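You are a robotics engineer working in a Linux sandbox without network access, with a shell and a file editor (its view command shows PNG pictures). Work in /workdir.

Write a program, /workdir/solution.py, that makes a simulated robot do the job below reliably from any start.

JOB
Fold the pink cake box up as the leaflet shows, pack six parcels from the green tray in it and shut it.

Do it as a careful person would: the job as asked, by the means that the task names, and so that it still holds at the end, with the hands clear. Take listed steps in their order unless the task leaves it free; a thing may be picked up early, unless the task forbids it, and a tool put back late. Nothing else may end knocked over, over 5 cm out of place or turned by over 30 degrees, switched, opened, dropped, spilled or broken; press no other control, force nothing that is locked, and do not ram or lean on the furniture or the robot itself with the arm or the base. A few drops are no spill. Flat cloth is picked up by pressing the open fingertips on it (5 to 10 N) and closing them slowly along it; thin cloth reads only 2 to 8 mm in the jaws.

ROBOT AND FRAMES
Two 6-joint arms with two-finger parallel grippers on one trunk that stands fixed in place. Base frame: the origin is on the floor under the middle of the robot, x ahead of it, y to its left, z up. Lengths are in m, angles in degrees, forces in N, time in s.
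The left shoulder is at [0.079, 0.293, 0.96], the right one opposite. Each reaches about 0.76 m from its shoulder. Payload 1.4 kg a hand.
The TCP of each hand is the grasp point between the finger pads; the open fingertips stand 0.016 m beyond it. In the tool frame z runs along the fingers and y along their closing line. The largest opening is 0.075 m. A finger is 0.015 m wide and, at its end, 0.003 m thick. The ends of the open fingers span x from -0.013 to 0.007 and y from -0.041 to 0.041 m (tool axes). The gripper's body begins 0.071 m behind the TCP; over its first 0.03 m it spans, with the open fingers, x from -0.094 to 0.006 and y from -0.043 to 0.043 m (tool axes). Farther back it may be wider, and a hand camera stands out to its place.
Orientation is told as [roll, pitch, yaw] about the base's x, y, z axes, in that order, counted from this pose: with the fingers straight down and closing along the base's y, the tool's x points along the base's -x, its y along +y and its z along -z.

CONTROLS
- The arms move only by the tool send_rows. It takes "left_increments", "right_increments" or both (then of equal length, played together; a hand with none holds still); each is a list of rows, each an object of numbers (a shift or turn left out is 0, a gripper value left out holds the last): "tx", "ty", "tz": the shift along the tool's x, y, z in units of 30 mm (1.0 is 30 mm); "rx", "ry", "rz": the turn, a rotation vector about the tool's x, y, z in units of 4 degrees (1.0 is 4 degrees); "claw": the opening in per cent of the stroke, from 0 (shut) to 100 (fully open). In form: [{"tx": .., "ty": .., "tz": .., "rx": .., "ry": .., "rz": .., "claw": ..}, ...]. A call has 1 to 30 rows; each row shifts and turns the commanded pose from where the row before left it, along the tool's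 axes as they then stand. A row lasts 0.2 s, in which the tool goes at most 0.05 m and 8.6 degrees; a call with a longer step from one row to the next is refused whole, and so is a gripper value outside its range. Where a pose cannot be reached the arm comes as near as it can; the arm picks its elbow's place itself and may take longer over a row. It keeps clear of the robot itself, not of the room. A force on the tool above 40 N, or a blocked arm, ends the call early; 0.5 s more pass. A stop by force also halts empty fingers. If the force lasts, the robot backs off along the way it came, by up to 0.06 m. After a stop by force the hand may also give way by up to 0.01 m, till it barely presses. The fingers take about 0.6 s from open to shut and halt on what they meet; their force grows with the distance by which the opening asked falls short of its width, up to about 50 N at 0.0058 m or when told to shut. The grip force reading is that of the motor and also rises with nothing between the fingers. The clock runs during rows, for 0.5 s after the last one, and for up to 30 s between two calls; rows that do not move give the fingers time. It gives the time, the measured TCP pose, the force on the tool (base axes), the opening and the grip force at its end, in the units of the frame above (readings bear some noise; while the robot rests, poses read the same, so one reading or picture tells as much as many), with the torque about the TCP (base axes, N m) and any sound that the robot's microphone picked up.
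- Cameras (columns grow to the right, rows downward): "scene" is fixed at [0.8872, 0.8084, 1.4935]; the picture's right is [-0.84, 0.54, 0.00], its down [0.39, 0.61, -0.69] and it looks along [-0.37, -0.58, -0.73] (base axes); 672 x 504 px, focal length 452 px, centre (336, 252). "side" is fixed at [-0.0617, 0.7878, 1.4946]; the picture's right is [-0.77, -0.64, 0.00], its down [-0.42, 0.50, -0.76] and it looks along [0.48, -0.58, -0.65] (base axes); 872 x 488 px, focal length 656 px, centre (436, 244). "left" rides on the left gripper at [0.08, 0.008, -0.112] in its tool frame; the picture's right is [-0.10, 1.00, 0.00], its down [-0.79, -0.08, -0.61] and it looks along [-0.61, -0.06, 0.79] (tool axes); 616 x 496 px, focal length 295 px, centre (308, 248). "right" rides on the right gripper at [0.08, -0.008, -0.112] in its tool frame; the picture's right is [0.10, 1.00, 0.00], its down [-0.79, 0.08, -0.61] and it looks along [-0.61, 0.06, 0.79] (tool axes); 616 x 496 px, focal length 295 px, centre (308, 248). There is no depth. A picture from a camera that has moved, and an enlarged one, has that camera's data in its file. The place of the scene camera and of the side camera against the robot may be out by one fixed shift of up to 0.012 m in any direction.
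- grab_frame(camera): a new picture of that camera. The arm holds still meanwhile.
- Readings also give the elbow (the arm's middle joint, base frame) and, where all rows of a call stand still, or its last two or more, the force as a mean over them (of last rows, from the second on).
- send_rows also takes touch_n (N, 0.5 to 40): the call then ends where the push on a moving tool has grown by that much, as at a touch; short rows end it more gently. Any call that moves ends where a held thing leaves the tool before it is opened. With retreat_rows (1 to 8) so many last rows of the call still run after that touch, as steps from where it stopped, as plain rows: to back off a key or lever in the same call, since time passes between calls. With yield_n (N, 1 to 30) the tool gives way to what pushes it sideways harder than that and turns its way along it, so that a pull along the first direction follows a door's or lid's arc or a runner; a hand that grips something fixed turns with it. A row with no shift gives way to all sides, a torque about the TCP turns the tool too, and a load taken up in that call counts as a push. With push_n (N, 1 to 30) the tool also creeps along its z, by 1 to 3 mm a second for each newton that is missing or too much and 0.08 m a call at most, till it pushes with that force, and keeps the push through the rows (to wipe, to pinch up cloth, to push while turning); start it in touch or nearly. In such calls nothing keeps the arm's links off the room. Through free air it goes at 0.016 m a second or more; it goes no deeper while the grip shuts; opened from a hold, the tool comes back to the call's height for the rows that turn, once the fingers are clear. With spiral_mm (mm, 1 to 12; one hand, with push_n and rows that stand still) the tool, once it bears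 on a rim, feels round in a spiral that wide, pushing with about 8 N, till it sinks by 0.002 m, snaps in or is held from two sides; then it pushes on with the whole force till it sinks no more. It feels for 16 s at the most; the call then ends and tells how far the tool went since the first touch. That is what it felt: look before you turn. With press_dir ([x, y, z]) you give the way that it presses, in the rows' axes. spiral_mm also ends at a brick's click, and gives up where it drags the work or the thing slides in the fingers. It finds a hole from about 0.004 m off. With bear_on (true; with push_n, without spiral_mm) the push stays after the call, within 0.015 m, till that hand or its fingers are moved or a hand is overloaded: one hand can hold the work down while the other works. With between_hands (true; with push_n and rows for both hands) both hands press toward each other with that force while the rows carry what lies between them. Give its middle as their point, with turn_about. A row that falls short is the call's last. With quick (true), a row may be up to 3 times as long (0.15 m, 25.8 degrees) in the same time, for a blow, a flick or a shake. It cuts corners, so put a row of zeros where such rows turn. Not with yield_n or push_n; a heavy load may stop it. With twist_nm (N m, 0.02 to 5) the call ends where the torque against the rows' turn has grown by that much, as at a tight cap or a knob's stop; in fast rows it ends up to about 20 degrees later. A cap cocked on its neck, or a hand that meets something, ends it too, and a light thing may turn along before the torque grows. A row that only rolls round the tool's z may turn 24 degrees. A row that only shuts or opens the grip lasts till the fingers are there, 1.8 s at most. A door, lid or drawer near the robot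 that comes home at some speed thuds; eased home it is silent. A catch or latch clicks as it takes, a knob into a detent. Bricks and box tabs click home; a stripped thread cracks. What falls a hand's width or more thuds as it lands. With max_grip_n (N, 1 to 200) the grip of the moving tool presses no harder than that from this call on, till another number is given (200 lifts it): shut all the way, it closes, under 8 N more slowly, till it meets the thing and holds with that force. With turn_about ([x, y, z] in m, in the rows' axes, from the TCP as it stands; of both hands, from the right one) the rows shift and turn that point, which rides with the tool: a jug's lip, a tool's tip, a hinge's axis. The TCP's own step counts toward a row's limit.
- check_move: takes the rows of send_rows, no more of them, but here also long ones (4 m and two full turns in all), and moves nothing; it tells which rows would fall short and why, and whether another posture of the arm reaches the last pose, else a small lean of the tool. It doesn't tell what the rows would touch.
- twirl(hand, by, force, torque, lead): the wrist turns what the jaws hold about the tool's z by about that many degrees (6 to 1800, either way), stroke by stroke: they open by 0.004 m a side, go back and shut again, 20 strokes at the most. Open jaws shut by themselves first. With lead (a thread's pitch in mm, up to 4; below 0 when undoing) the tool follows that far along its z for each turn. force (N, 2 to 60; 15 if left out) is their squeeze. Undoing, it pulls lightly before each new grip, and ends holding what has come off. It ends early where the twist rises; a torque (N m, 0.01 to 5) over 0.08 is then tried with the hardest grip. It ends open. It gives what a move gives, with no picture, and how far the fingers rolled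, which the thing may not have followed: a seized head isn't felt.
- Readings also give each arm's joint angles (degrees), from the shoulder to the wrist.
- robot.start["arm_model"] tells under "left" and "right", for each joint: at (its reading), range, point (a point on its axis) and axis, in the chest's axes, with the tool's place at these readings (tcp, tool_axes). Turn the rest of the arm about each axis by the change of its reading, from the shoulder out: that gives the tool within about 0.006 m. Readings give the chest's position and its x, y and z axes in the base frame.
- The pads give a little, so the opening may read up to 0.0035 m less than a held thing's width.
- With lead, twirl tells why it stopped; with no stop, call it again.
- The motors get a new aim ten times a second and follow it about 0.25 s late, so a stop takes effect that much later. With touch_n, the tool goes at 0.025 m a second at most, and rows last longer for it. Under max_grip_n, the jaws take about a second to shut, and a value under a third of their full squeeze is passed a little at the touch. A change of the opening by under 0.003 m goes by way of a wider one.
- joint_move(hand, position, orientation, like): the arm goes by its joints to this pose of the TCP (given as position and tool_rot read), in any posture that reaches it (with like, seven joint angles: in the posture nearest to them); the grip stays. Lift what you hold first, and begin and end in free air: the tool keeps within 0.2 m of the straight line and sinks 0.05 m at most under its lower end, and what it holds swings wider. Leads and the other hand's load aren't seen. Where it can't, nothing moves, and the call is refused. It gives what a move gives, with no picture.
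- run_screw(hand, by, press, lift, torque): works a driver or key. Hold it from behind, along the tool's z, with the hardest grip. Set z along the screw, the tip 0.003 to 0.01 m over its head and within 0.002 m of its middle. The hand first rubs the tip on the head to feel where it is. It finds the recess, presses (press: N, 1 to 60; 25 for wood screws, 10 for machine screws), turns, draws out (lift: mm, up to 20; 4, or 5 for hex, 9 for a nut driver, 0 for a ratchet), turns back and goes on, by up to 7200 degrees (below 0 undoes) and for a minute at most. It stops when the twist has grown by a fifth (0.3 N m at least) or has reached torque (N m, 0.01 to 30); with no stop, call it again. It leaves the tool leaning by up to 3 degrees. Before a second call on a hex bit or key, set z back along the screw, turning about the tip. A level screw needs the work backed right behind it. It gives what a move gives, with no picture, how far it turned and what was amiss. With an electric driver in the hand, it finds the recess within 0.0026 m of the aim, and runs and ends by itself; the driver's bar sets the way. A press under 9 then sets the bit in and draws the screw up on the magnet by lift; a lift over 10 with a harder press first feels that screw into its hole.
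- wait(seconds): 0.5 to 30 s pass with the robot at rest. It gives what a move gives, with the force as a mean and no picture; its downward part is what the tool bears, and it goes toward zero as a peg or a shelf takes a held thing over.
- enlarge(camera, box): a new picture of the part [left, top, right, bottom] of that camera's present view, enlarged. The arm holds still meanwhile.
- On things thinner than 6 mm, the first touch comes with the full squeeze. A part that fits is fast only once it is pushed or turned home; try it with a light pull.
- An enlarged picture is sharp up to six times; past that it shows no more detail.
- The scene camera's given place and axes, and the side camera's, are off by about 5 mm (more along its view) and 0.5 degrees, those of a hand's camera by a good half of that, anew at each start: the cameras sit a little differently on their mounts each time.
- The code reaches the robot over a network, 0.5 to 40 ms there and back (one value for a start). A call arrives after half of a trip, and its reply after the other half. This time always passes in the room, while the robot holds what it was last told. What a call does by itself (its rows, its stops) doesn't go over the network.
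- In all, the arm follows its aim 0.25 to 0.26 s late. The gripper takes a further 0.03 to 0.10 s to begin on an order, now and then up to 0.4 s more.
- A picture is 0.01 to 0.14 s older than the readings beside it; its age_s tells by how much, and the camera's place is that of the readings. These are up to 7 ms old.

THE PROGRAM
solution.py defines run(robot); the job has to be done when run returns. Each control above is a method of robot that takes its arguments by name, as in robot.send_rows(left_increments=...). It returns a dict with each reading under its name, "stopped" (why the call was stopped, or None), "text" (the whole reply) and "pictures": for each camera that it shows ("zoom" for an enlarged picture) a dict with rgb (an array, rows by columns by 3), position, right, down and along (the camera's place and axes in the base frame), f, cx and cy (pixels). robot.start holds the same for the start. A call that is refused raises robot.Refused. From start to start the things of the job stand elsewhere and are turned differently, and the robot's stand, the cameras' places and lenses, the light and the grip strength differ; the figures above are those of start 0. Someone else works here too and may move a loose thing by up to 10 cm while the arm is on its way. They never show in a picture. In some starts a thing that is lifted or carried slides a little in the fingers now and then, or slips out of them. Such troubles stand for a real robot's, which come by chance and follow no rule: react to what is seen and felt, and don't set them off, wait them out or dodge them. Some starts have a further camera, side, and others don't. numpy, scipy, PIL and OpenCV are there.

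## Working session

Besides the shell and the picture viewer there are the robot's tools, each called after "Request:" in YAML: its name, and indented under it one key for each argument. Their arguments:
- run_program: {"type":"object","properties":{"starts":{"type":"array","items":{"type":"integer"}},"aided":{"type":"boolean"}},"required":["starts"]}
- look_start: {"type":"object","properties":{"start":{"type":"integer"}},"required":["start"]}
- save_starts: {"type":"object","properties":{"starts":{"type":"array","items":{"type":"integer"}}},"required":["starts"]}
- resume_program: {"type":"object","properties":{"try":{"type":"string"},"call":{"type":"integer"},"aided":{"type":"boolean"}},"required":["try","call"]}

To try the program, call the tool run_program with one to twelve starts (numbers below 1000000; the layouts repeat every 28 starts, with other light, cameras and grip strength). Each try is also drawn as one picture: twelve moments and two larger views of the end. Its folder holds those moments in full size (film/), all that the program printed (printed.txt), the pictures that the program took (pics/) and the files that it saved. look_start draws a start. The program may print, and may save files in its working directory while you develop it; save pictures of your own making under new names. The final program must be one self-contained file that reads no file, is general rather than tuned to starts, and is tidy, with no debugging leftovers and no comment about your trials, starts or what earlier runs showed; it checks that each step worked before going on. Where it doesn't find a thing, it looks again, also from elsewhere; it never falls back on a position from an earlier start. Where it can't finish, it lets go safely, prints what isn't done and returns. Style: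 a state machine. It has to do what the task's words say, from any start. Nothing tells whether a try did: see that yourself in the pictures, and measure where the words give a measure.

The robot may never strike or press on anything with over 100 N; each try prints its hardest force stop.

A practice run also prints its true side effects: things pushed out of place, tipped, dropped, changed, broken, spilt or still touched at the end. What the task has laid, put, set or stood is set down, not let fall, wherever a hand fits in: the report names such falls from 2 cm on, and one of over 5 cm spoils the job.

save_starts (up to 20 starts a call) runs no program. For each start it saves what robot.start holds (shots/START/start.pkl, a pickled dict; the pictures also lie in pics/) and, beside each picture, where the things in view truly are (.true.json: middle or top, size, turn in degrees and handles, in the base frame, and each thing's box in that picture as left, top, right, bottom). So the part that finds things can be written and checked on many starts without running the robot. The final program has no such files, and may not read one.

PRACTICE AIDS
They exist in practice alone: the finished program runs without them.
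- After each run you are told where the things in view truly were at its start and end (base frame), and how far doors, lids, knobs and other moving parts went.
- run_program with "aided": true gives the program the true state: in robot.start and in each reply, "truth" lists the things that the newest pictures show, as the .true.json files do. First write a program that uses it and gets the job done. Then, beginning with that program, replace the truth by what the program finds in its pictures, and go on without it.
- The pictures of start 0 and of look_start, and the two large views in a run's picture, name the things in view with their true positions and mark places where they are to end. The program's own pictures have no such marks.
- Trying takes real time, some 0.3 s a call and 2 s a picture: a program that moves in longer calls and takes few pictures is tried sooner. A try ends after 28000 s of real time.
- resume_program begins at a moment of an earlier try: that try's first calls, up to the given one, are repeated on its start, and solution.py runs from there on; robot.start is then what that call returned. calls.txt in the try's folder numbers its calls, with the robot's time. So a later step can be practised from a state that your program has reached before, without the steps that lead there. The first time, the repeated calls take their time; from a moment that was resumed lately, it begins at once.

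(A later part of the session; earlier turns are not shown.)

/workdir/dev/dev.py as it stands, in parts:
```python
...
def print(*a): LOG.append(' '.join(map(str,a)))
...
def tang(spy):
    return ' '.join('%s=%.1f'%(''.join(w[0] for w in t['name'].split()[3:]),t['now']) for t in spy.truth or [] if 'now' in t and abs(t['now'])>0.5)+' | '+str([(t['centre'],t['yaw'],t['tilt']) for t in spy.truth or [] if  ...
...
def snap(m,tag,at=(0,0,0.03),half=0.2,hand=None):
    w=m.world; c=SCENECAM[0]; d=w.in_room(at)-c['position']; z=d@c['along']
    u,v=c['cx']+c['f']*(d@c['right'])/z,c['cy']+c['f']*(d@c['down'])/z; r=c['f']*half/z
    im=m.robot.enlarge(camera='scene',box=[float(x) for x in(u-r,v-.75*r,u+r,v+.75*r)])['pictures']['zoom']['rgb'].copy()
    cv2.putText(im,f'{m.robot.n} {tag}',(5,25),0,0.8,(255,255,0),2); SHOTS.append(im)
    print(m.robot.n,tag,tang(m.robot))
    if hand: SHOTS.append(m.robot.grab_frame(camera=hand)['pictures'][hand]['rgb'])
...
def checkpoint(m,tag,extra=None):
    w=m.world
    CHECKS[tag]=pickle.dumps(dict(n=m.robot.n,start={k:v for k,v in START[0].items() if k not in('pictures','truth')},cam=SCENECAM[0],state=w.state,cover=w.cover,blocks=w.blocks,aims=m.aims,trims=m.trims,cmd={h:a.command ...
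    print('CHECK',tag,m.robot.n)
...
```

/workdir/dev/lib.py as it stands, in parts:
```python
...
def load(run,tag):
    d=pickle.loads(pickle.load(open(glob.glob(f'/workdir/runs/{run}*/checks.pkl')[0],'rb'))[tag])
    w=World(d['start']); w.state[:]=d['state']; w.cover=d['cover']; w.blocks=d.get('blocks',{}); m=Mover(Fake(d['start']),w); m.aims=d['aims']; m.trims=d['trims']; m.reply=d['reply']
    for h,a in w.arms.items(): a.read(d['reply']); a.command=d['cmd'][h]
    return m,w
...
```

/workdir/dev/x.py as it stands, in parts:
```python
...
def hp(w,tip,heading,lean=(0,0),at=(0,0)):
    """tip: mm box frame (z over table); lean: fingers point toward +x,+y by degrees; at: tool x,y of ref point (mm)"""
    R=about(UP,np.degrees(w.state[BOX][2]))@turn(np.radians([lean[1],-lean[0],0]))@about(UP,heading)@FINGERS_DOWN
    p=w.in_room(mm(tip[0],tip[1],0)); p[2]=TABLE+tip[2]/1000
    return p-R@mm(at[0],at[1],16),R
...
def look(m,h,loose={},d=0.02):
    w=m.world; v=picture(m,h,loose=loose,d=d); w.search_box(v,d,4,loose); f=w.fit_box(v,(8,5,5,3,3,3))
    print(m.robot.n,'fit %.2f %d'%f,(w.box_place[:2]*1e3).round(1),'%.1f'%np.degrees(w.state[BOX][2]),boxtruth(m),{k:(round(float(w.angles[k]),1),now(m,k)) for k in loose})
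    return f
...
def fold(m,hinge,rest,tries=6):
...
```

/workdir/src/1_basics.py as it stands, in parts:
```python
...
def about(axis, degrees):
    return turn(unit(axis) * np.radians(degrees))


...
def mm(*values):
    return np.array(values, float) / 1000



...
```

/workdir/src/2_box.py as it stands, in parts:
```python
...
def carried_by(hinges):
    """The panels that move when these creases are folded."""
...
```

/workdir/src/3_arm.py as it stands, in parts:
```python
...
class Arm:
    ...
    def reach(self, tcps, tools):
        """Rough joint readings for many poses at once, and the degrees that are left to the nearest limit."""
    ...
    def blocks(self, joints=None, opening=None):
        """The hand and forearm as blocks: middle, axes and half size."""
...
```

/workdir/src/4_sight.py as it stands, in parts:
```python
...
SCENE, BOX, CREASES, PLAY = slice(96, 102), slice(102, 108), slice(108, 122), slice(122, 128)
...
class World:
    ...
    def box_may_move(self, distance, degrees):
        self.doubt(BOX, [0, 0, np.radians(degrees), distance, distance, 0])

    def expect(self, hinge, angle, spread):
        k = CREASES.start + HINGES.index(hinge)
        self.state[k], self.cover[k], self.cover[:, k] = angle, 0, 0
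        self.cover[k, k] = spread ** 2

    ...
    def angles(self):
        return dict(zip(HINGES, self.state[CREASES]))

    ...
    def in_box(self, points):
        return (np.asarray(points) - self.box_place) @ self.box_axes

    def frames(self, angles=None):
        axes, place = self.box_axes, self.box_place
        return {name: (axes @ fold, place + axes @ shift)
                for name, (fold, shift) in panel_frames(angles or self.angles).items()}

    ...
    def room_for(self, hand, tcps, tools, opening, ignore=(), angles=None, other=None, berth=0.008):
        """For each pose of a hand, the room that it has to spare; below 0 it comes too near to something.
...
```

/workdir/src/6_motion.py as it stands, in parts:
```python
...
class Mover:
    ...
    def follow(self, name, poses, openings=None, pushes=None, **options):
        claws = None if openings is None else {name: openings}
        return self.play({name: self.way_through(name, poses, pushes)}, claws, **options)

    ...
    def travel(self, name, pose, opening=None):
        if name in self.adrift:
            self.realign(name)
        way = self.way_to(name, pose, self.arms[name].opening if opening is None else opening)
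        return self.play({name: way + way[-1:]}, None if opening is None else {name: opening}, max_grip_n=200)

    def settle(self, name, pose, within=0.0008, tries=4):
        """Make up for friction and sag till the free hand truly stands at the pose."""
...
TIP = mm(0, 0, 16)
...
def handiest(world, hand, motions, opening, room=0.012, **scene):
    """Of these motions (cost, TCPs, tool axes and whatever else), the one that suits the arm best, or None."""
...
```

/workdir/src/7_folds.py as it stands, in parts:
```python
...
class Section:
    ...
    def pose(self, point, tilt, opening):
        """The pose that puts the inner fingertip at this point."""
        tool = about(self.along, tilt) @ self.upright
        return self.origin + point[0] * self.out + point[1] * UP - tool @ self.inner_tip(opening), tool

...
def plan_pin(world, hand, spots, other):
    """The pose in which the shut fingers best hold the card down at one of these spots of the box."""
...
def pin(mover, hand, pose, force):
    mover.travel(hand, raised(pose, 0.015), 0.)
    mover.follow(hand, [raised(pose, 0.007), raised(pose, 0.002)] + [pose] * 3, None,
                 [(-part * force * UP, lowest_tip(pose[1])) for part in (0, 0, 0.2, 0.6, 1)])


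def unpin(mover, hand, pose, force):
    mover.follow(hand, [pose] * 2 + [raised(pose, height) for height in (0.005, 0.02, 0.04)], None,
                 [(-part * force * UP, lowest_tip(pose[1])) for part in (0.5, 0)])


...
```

```bash
cd /workdir
cat > dev/e19.py <<'E'
def experiment(m,extra):
    w=m.world
    for h,a in (('front',89.5),('rim',84),('inner',95.5)): w.expect(h,a,1)
    w.box_may_move(.02,3); look(m,'left',d=.03)
    m.travel('left',hp(w,(0,200,90),0),0.); m.rest(); look(m,'left')
    for h,rest in (('near wing',86),('far wing',86),('tuck',95)):
        fold(m,h,rest,4); checkpoint(m,h)
    snap(m,'wings',at=(0,0.15,0))
E
./b e19 057_start18 front
```

```text
resume call 371
```

Request:
resume_program:
  try: "057_start18"
  call: 371
  aided: true

```text
start 18: the program ran to its end; ended at 939 s after 118 calls; force stops 0; side effects: none; picture: runs/058_start18/film.png
truly, at the start (base frame, m): pink cake box middle [0.433, 0.112, 0.721], turned 5.0 degrees; parcel middle [0.474, -0.32, 0.733], turned 89.0 degrees; pink cake box inside top [0.433, 0.114, 0.723], turned 5.0 degrees; parcel middle [0.481, -0.227, 0.733], turned 82.0 degrees; parcel middle [0.396, -0.315, 0.733], turned 84.0 degrees; parcel middle [0.403, -0.221, 0.733], turned 91.0 degrees; parcel middle [0.318, -0.309, 0.733], turned 88.0 degrees; parcel middle [0.325, -0.215, 0.733], turned 83.0 degrees; pink cake box left front ear middle [0.324, -0.01, 0.721], turned to -0.0 degrees (shut 90.0, open 0.0); pink cake box left side middle [0.315, 0.102, 0.721], turned to 0.0 degrees (shut 90.0, open 0.0); pink cake box front wall middle [0.443, 0.001, 0.721], turned to -0.0 degrees (shut 90.0, open 0.0); pink cake box wall top middle [0.445, -0.026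, 0.721], turned to -0.0 degrees (shut 90.0, open 0.0); pink cake box inner wall middle [0.448, -0.054, 0.721], turned to -0.0 degrees (shut 90.0, open 0.0); pink cake box left back ear middle [0.305, 0.212, 0.721], turned to 0.0 degrees (shut 90.0, open 0.0); green tray middle [0.399, -0.268, 0.726], turned 86.0 degrees; pink cake box back wall middle [0.424, 0.223, 0.721], turned to -0.0 degrees (shut 90.0, open 0.0)
truly, at the end (base frame, m): pink cake box middle [0.427, 0.161, 0.722], turned 1.0 degrees; parcel middle [0.474, -0.32, 0.733], turned 89.0 degrees; pink cake box inside top [0.427, 0.163, 0.723], turned 1.0 degrees; parcel middle [0.481, -0.227, 0.733], turned 82.0 degrees; parcel middle [0.396, -0.315, 0.733], turned 84.0 degrees; parcel middle [0.403, -0.221, 0.733], turned 91.0 degrees; parcel middle [0.318, -0.309, 0.733], turned 88.0 degrees; parcel middle [0.325, -0.215, 0.733], turned 83.0 degrees; pink cake box left lid wing middle [0.332, 0.38, 0.74], turned to 88.2 degrees (shut 90.0, open 0.0); pink cake box lid middle [0.423, 0.378, 0.721], turned to 0.0 degrees (shut 90.0, open 0.0); pink cake box lid flap middle [0.421, 0.458, 0.742], turned to 94.1 degrees (shut 90.0, open 0.0); pink cake box right lid wing middle [0.514, 0.383, 0.74], turned to 86.6 degrees (shut 90.0, open 0.0); pink cake box back wall middle [0.425, 0.272, 0.722], turned to -0.0 degrees (shut 90.0, open 0.0); pink cake box left back ear middle [0.358, 0.243, 0.747], turned to 88.5 degrees (shut 90.0, open 0.0); pink cake box right back ear middle [0.492, 0.246, 0.746], turned to 88.0 degrees (shut 90.0, open 0.0); pink cake box left side middle [0.332, 0.159, 0.746], turned to 88.9 degrees (shut 90.0, open 0.0)
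truly, parts that move: pink cake box left front ear turns from 90 (shut) to 0 (open) degrees: -0 at the start, -0 to 90 on the way, 89.6 at the end; pink cake box left side turns from 90 (shut) to 0 (open) degrees: 0 at the start, 0 to 90 on the way, 88.9 at the end; pink cake box front wall turns from 90 (shut) to 0 (open) degrees: -0 at the start, -0 to 90.5 on the way, 89.5 at the end; pink cake box wall top turns from 90 (shut) to 0 (open) degrees: -0 at the start, -0 to 97.2 on the way, 83.5 at the end; pink cake box inner wall turns from 90 (shut) to 0 (open) degrees: -0 at the start, -0 to 108.5 on the way, 95.6 at the end; pink cake box left back ear turns from 90 (shut) to 0 (open) degrees: 0 at the start, 0 to 89.2 on the way, 88.5 at the end; pink cake box back wall turns from 90 (shut) to 0 (open) degrees: -0 at the start, -0.6 to 0.1 on the way, -0 at the end; pink cake box right side turns from 90 (shut) to 0 (open) degrees: 91 at the start, 90.8 to 91 on the way, 90.8 at the end
```

```bash
cd /workdir; ./p
```

```text
/workdir/runs/058_start18
372 fit 0.64 160 [413.  160.2] 1.1 [([0.419, 0.157], 1.0)] {}
375 fit 0.72 254 [413.2 159.5] 1.2 [([0.419, 0.157], 1.0)] {}
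nip near wing s 231 p 0 f 1 inset 28 t 36
   378 l touch A [-26.    0.8] [47.6 -1.4] t -2 F [ 2. 16.] w 0.0736 0.1 = 0.1
   379 l shut A [-24.7   0.4] [41.3 -1.5] t -2 F [ 4. 23.] w 0.066 10.5 = 0.6
   380 l 36/57 A [-27.5   0.3] [14.1 30.7] t 36 F [ 6. 16.] w 0.0515 0.1 = 27.0
384 fit 0.96 123 [410.7 158.2] 0.7 [([0.419, 0.157], 1.0)] {'near wing': (25.9, 27.0)}
nip near wing s 231 p 0 f -1 inset 32 t 42
   388 l touch A [-27.6   0.7] [46.2  2.8] t 2 F [ 2. 23.] w 0.0739 0.0 = 27.0
   389 l shut A [-25.8  -0.3] [38.2  1.4] t 1 F [ 3. 28.] w 0.064 7.6 = 27.0
   390 l 21/56 A [-29.1   0.7] [20.5 20.8] t 22 F [ 2. 24.] w 0.0535 8.3 = 65.7
   391 l 42/37 A [-31.6  -0.1] [-4.9 24.5] t 43 F [ 5. 18.] w 0.0363 0.1 = 107.0
   392 l held A [-30.7   0.3] [-9.3 19.8] t 42 F [ 0. 17.] w 0.029 0.0 = 116.4
396 fit 0.75 118 [409.9 157.4] 1.0 [([0.419, 0.157], 1.0)] {'near wing': (62.7, 64.4)}
nip near wing s 231 p 0 f -1 inset 37 t 40
   400 l touch A [-32.6   0.5] [41.3  2.4] t 2 F [ 3. 27.] w 0.0739 0.1 = 64.4
   401 l shut A [-32.8   0.3] [4.8 1.2] t 1 F [ 5. 25.] w 0.0376 0.1 = 83.4
   402 l 22/46 A [-35.7   0.6] [ 5.  17.9] t 23 F [ 3. 23.] w 0.0442 0.0 = 92.3
   403 l 40/41 A [-36.7  -0.2] [-8. 24.] t 40 F [ 3. 20.] w 0.0376 0.1 = 110.1
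   404 l 40/22 A [-35.4  -0.3] [-20.9  12.2] t 41 F [ 1. 18.] w 0.0191 0.1 = 138.4
   405 l held A [-34.7  -0.3] [-20.2  12.1] t 41 F [ 0. 19.] w 0.0191 0.0 = 136.6
409 fit 0.85 149 [409.5 157.4] 1.3 [([0.418, 0.157], 1.0)] {'near wing': (77.3, 78.9)}
nip near wing s 231 p 0 f -1 inset 37 t 40
   412 l touch A [-34.2   1.1] [39.1  2.7] t 1 F [ 3. 20.] w 0.0733 0.0 = 78.9
   413 l shut A [-33.2   0.6] [3.7 1.7] t 2 F [ 5. 26.] w 0.037 0.0 = 87.2
   414 l 22/46 A [-36.7   0.7] [ 4.3 18.2] t 23 F [ 3. 22.] w 0.0446 0.0 = 94.5
   415 l 40/39 A [-38.2  -0.1] [-10.2  23.6] t 40 F [ 5. 20.] w 0.0366 0.1 = 113.8
   416 l 40/17 A [-36.3  -0.1] [-26.8   8.1] t 41 F [-2. 18.] w 0.0125 0.0 = 155.4
   417 l held A [-34.7   0.1] [-24.5   8.9] t 41 F [-0. 17.] w 0.0135 0.1 = 151.3
421 fit 0.82 148 [407.9 157.7] 1.4 [([0.417, 0.157], 1.0)] {'near wing': (86.8, 88.4)}
CHECK near wing 421
nip far wing s -231 p 0 f 1 inset 28 t 36
   425 l touch A [-29.2   1.1] [44.9 -3.3] t -3 F [-1. 17.] w 0.0742 0.1 = 0.3
   426 l shut A [-26.5  -2.3] [39.1 -5.6] t -3 F [ 2. 23.] w 0.0657 8.7 = 0.3
   427 l 36/57 A [-32.6  -4.4] [ 8.3 23.4] t 34 F [ 3. 17.] w 0.0495 0.0 = 26.2
431 fit 0.75 154 [409.9 160.2] 1.5 [([0.418, 0.157], 1.0)] {'far wing': (25.9, 26.2)}
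nip far wing s -231 p 0 f 1 inset 32 t 52
   434 l touch A [-34.5   0.1] [39.4 -0.8] t -1 F [-2. 12.] w 0.0739 0.0 = 23.8
   435 l shut A [-35.8  -1.1] [36.4 -1.6] t -0 F [ 2. 22.] w 0.0723 8.0 = 25.3
   436 l 26/60 A [-43.4  -4.8] [10.8 18.6] t 23 F [-2. 26.] w 0.0591 7.9 = 71.7
   437 l 52/30 A [-44.   -9.5] [-21.   16.9] t 49 F [ 2. 19.] w 0.035 0.0 = 120.1
   438 l held A [-41.1  -6.5] [-26.9  10. ] t 49 F [ 3. 17.] w 0.0218 0.2 = 138.9
442 fit 0.48 110 [413.2 158.2] 1.5 [([0.42, 0.158], 1.0)] {'far wing': (56.1, 77.0)}
nip far wing s -231 p 0 f 1 inset 37 t 40
   446 l touch A [-41.4   0.1] [32.7 -1.2] t -1 F [ 2. 16.] w 0.0742 0.0 = 77.0
   447 l shut A [-42.9  -1.5] [-1.3 -2.2] t -1 F [ 6. 18.] w 0.0416 21.2 = 104.3
   448 l 22/46 A [-50.8  -6.7] [-9.6  7.5] t 19 F [-1. 26.] w 0.0436 0.1 = 104.6
   449 l 40/41 A [-51.9  -9.5] [-21.1  13.2] t 36 F [-4. 25.] w 0.0383 0.1 = 120.1
   450 l 40/22 A [-47.3  -6.5] [-32.3   5.2] t 38 F [ 1. 21.] w 0.0191 0.0 = 150.3
   451 l held A [-47.3  -6.4] [-32.2   5.3] t 38 F [ 0. 22.] w 0.0191 0.1 = 150.3
455 fit 0.68 155 [419.2 163.1] 1.5 [([0.426, 0.16], 1.0)] {'far wing': (85.1, 86.6)}
CHECK far wing 455
nip tuck s -30 p 0 f 1 inset 29 t 36
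   459 l touch A [-28.2   0.3] [45.6 -2.4] t -2 F [ 1. 17.] w 0.0739 0.0 = None
   460 l shut A [-27.9  -0.7] [37.4 -3.5] t -2 F [ 2. 23.] w 0.0653 10.7 = None
   461 l 36/56 A [-26.9   0.7] [15.1 32.3] t 37 F [ 3. 20.] w 0.0525 6.1 = None
465 fit 0.48 233 [420.6 160.2] 1.3 [([0.427, 0.158], 1.0)] {'tuck': (30.5, None)}
nip tuck s -30 p 0 f 1 inset 35 t 52
   468 l touch A [-35.    0.7] [39.2  1.1] t 0 F [ 2. 14.] w 0.0742 0.1 = None
   469 l shut A [-36.1  -0.6] [33.5 -0.6] t -0 F [ 2. 22.] w 0.0696 6.8 = None
   470 l 26/54 A [-37.5  -0.8] [12.  22.8] t 26 F [-1. 26.] w 0.0548 2.8 = None
   471 l 52/21 A [-34.8   0.1] [-26.4  10.7] t 51 F [-1. 21.] w 0.0135 0.1 = None
   472 l held A [-34.9   0.4] [-26.7  10.7] t 51 F [-0. 19.] w 0.0132 0.0 = None
476 fit 0.48 119 [420.2 159.3] 1.2 [([0.426, 0.158], 1.0)] {'tuck': (64.9, None)}
nip tuck s -30 p 0 f 1 inset 36 t 40
   479 l touch A [-35.7   0.6] [37.6  1.3] t 1 F [ 1. 14.] w 0.0733 0.0 = None
   480 l shut A [-35.4  -0.2] [ 0.9 -0.3] t -0 F [ 3. 20.] w 0.0363 0.1 = None
   481 l 22/45 A [-36.2  -0.3] [ 3.5 15.9] t 22 F [-0. 24.] w 0.0429 0.0 = None
   482 l 40/38 A [-36.2   0.2] [-9.2 22.9] t 40 F [ 1. 22.] w 0.0353 0.1 = None
   483 l 40/14 A [-34.9   0.1] [-25.8   7.7] t 40 F [ 3. 21.] w 0.0119 0.1 = None
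   484 l held A [-34.8   0.1] [-25.7   7.8] t 40 F [ 3. 21.] w 0.0119 0.1 = None
488 fit 0.75 193 [421.7 163.5] 1.7 [([0.427, 0.161], 1.0)] {'tuck': (91.9, None)}
CHECK tuck 488
489 wings llw=88.2 lf=94.1 rlw=86.6 lbe=88.5 rbe=88.0 ls=88.9 rs=90.8 | [([0.427, 0.161, 0.722], 1.0, 0)]
```

```bash
cd /workdir
cat > src/8_lid.py <<'E'


# ---------------------------------------------------------------- the lid
def tuck_grip(world, angle, offset, pitch, flip):
    """The pose in which the jaws hold the edge of the tuck while the back wall stands at this angle."""
    fold, shift = world.frames({**world.angles, 'back': angle, 'lid': 0})['tuck']
    across, outward, face = fold.T
    tool = about(face, pitch) @ np.column_stack([-flip * across, -flip * face, -outward])
    return fold @ mm(offset, 320, 0) + shift - tool @ TIP, tool


def plan_back(world):
    """The grip on the tuck that raises the back wall the farthest, and where the right hand pins the floor."""
    start, arm = world.angles['back'], world.arms['left']
    for end in range(90, 40, -8):
        motions = []
        for grip in product((-45, 0), range(-10, 51, 10), (1, -1)):
            poses = [tuck_grip(world, angle, *grip) for angle in np.linspace(start, end, 6)]
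            if world.room_for('left', poses[0][0][None], poses[0][1][None], 0.02, ['tuck'], other=[]) > 0:
                motions.append((0.2 * abs(grip[1]), *map(np.array, zip(*poses)), grip))
        if motion := handiest(world, 'left', motions, 0.004, 0, ignore=carried_by(['back']), other=[]):
            swept = [block for joints in arm.reach(*motion[1:3])[0] for block in arm.blocks(joints, 0.03)]
            if anchor := plan_pin(world, 'right', [mm(x, y, 0) for y in (0, -25) for x in (0, -40, 40)], swept):
                return motion[3], end, anchor
    return None


def raise_back(mover):
    world = mover.world
    grip, end, anchor = plan_back(world)
    print(grip, end, world.in_box(anchor[0]).round(3), anchor[1][:, 2].round(2))
    start = world.angles['back']
    way = [tuck_grip(world, angle, *grip) for angle in np.linspace(start, end, int((end - start) / 4) + 2)]

    def backed(pose, distance):
        return pose[0] - distance * pose[1][:, 2], pose[1]

    pin(mover, 'right', anchor, 14)
    mover.travel('left', backed(way[0], 0.04), 0.026)
    mover.settle('left', backed(way[0], 0.035), 0.0015, 2)
    mover.follow('left', [backed(way[0], distance) for distance in (0.022, 0.01, 0, 0)])
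    mover.follow('left', way[:1] * 3, 0.)
    for part in np.array_split(np.arange(len(way)), 3):
        mover.follow('left', [way[k] for k in part]); print(tang(mover.robot))
    mover.rest(8)
    rest = 0.648 * end - 8
    back = [tuck_grip(world, angle, *grip) for angle in np.linspace(end, rest, 9)]
    mover.follow('left', back + back[-1:]); print(tang(mover.robot))
    mover.follow('left', back[-1:] * 3 + [backed(back[-1], distance) for distance in (0.01, 0.03, 0.05)], 0.024)
    world.expect('back', rest, 4)
    unpin(mover, 'right', anchor, 14); print(tang(mover.robot))
E
cat > /tmp/a.py <<'E'
import sys; sys.path.insert(0,'/workdir/dev')
from lib import *
m,w=load('058_start18','tuck')
print(np.linalg.det(tuck_grip(w,0,0,20,1)[1]),tuck_grip(w,0,0,20,1)[1])
for x,y,yaw in ((.42,.16,2),(.39,.2,0),(.45,.2,0),(.42,.15,-25),(.42,.15,30),(.4,.05,0)):
    w.state[BOX][2:5]=np.radians(yaw),x,y
    t=time.time(); r=plan_back(w); print(x,y,yaw,r and r[:2],r and r[2][1][:,2],time.time()-t)
E
python3 /tmp/a.py
```

```text
0.9999999999999997 [[-0.94 -0.03  0.34]
 [-0.02  1.    0.04]
 [-0.34  0.03 -0.94]]
0.42 0.16 2 ((0, 20, 1), 66) [ 0.47  0.31 -0.83] 23.31887722015381
0.39 0.2 0 ((0, 10, 1), 66) [ 0.37  0.48 -0.79] 18.893471717834473
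0.45 0.2 0 ((0, 10, 1), 58) [ 0.25  0.32 -0.91] 15.611020803451538
0.42 0.15 -25 ((-45, 0, 1), 58) [ 0.08  0.47 -0.88] 27.548890829086304
0.42 0.15 30 ((0, 20, 1), 50) [ 0.25  0.31 -0.92] 4.721450090408325
0.4 0.05 0 ((0, 40, 1), 66) [ 0.1   0.45 -0.89] 31.766380786895752
```

```bash
cd /workdir && wc -l src/* dev/*.py | tail -40
```

```text
   200 src/3_arm.py
   366 src/4_sight.py
   221 src/6_motion.py
   379 src/7_folds.py
    51 src/8_lid.py
    25 dev/a1.py
    35 dev/a2.py
    19 dev/a3.py
    10 dev/a4.py
    19 dev/a5.py
    33 dev/a6.py
    74 dev/base.py
    49 dev/common.py
    63 dev/dev.py
    19 dev/e1.py
    20 dev/e10.py
    15 dev/e11.py
    13 dev/e12.py
     6 dev/e13.py
     7 dev/e14.py
    29 dev/e15.py
    16 dev/e16.py
    22 dev/e17.py
    29 dev/e18.py
     8 dev/e19.py
    31 dev/e2.py
    18 dev/e3.py
    10 dev/e4.py
    26 dev/e5.py
    39 dev/e6.py
    15 dev/e7.py
    14 dev/e8.py
     4 dev/e9.py
    42 dev/fit0.py
    31 dev/lib.py
    82 dev/model.py
     6 dev/tr.py
     7 dev/tr2.py
    57 dev/x.py
  2263 total
```

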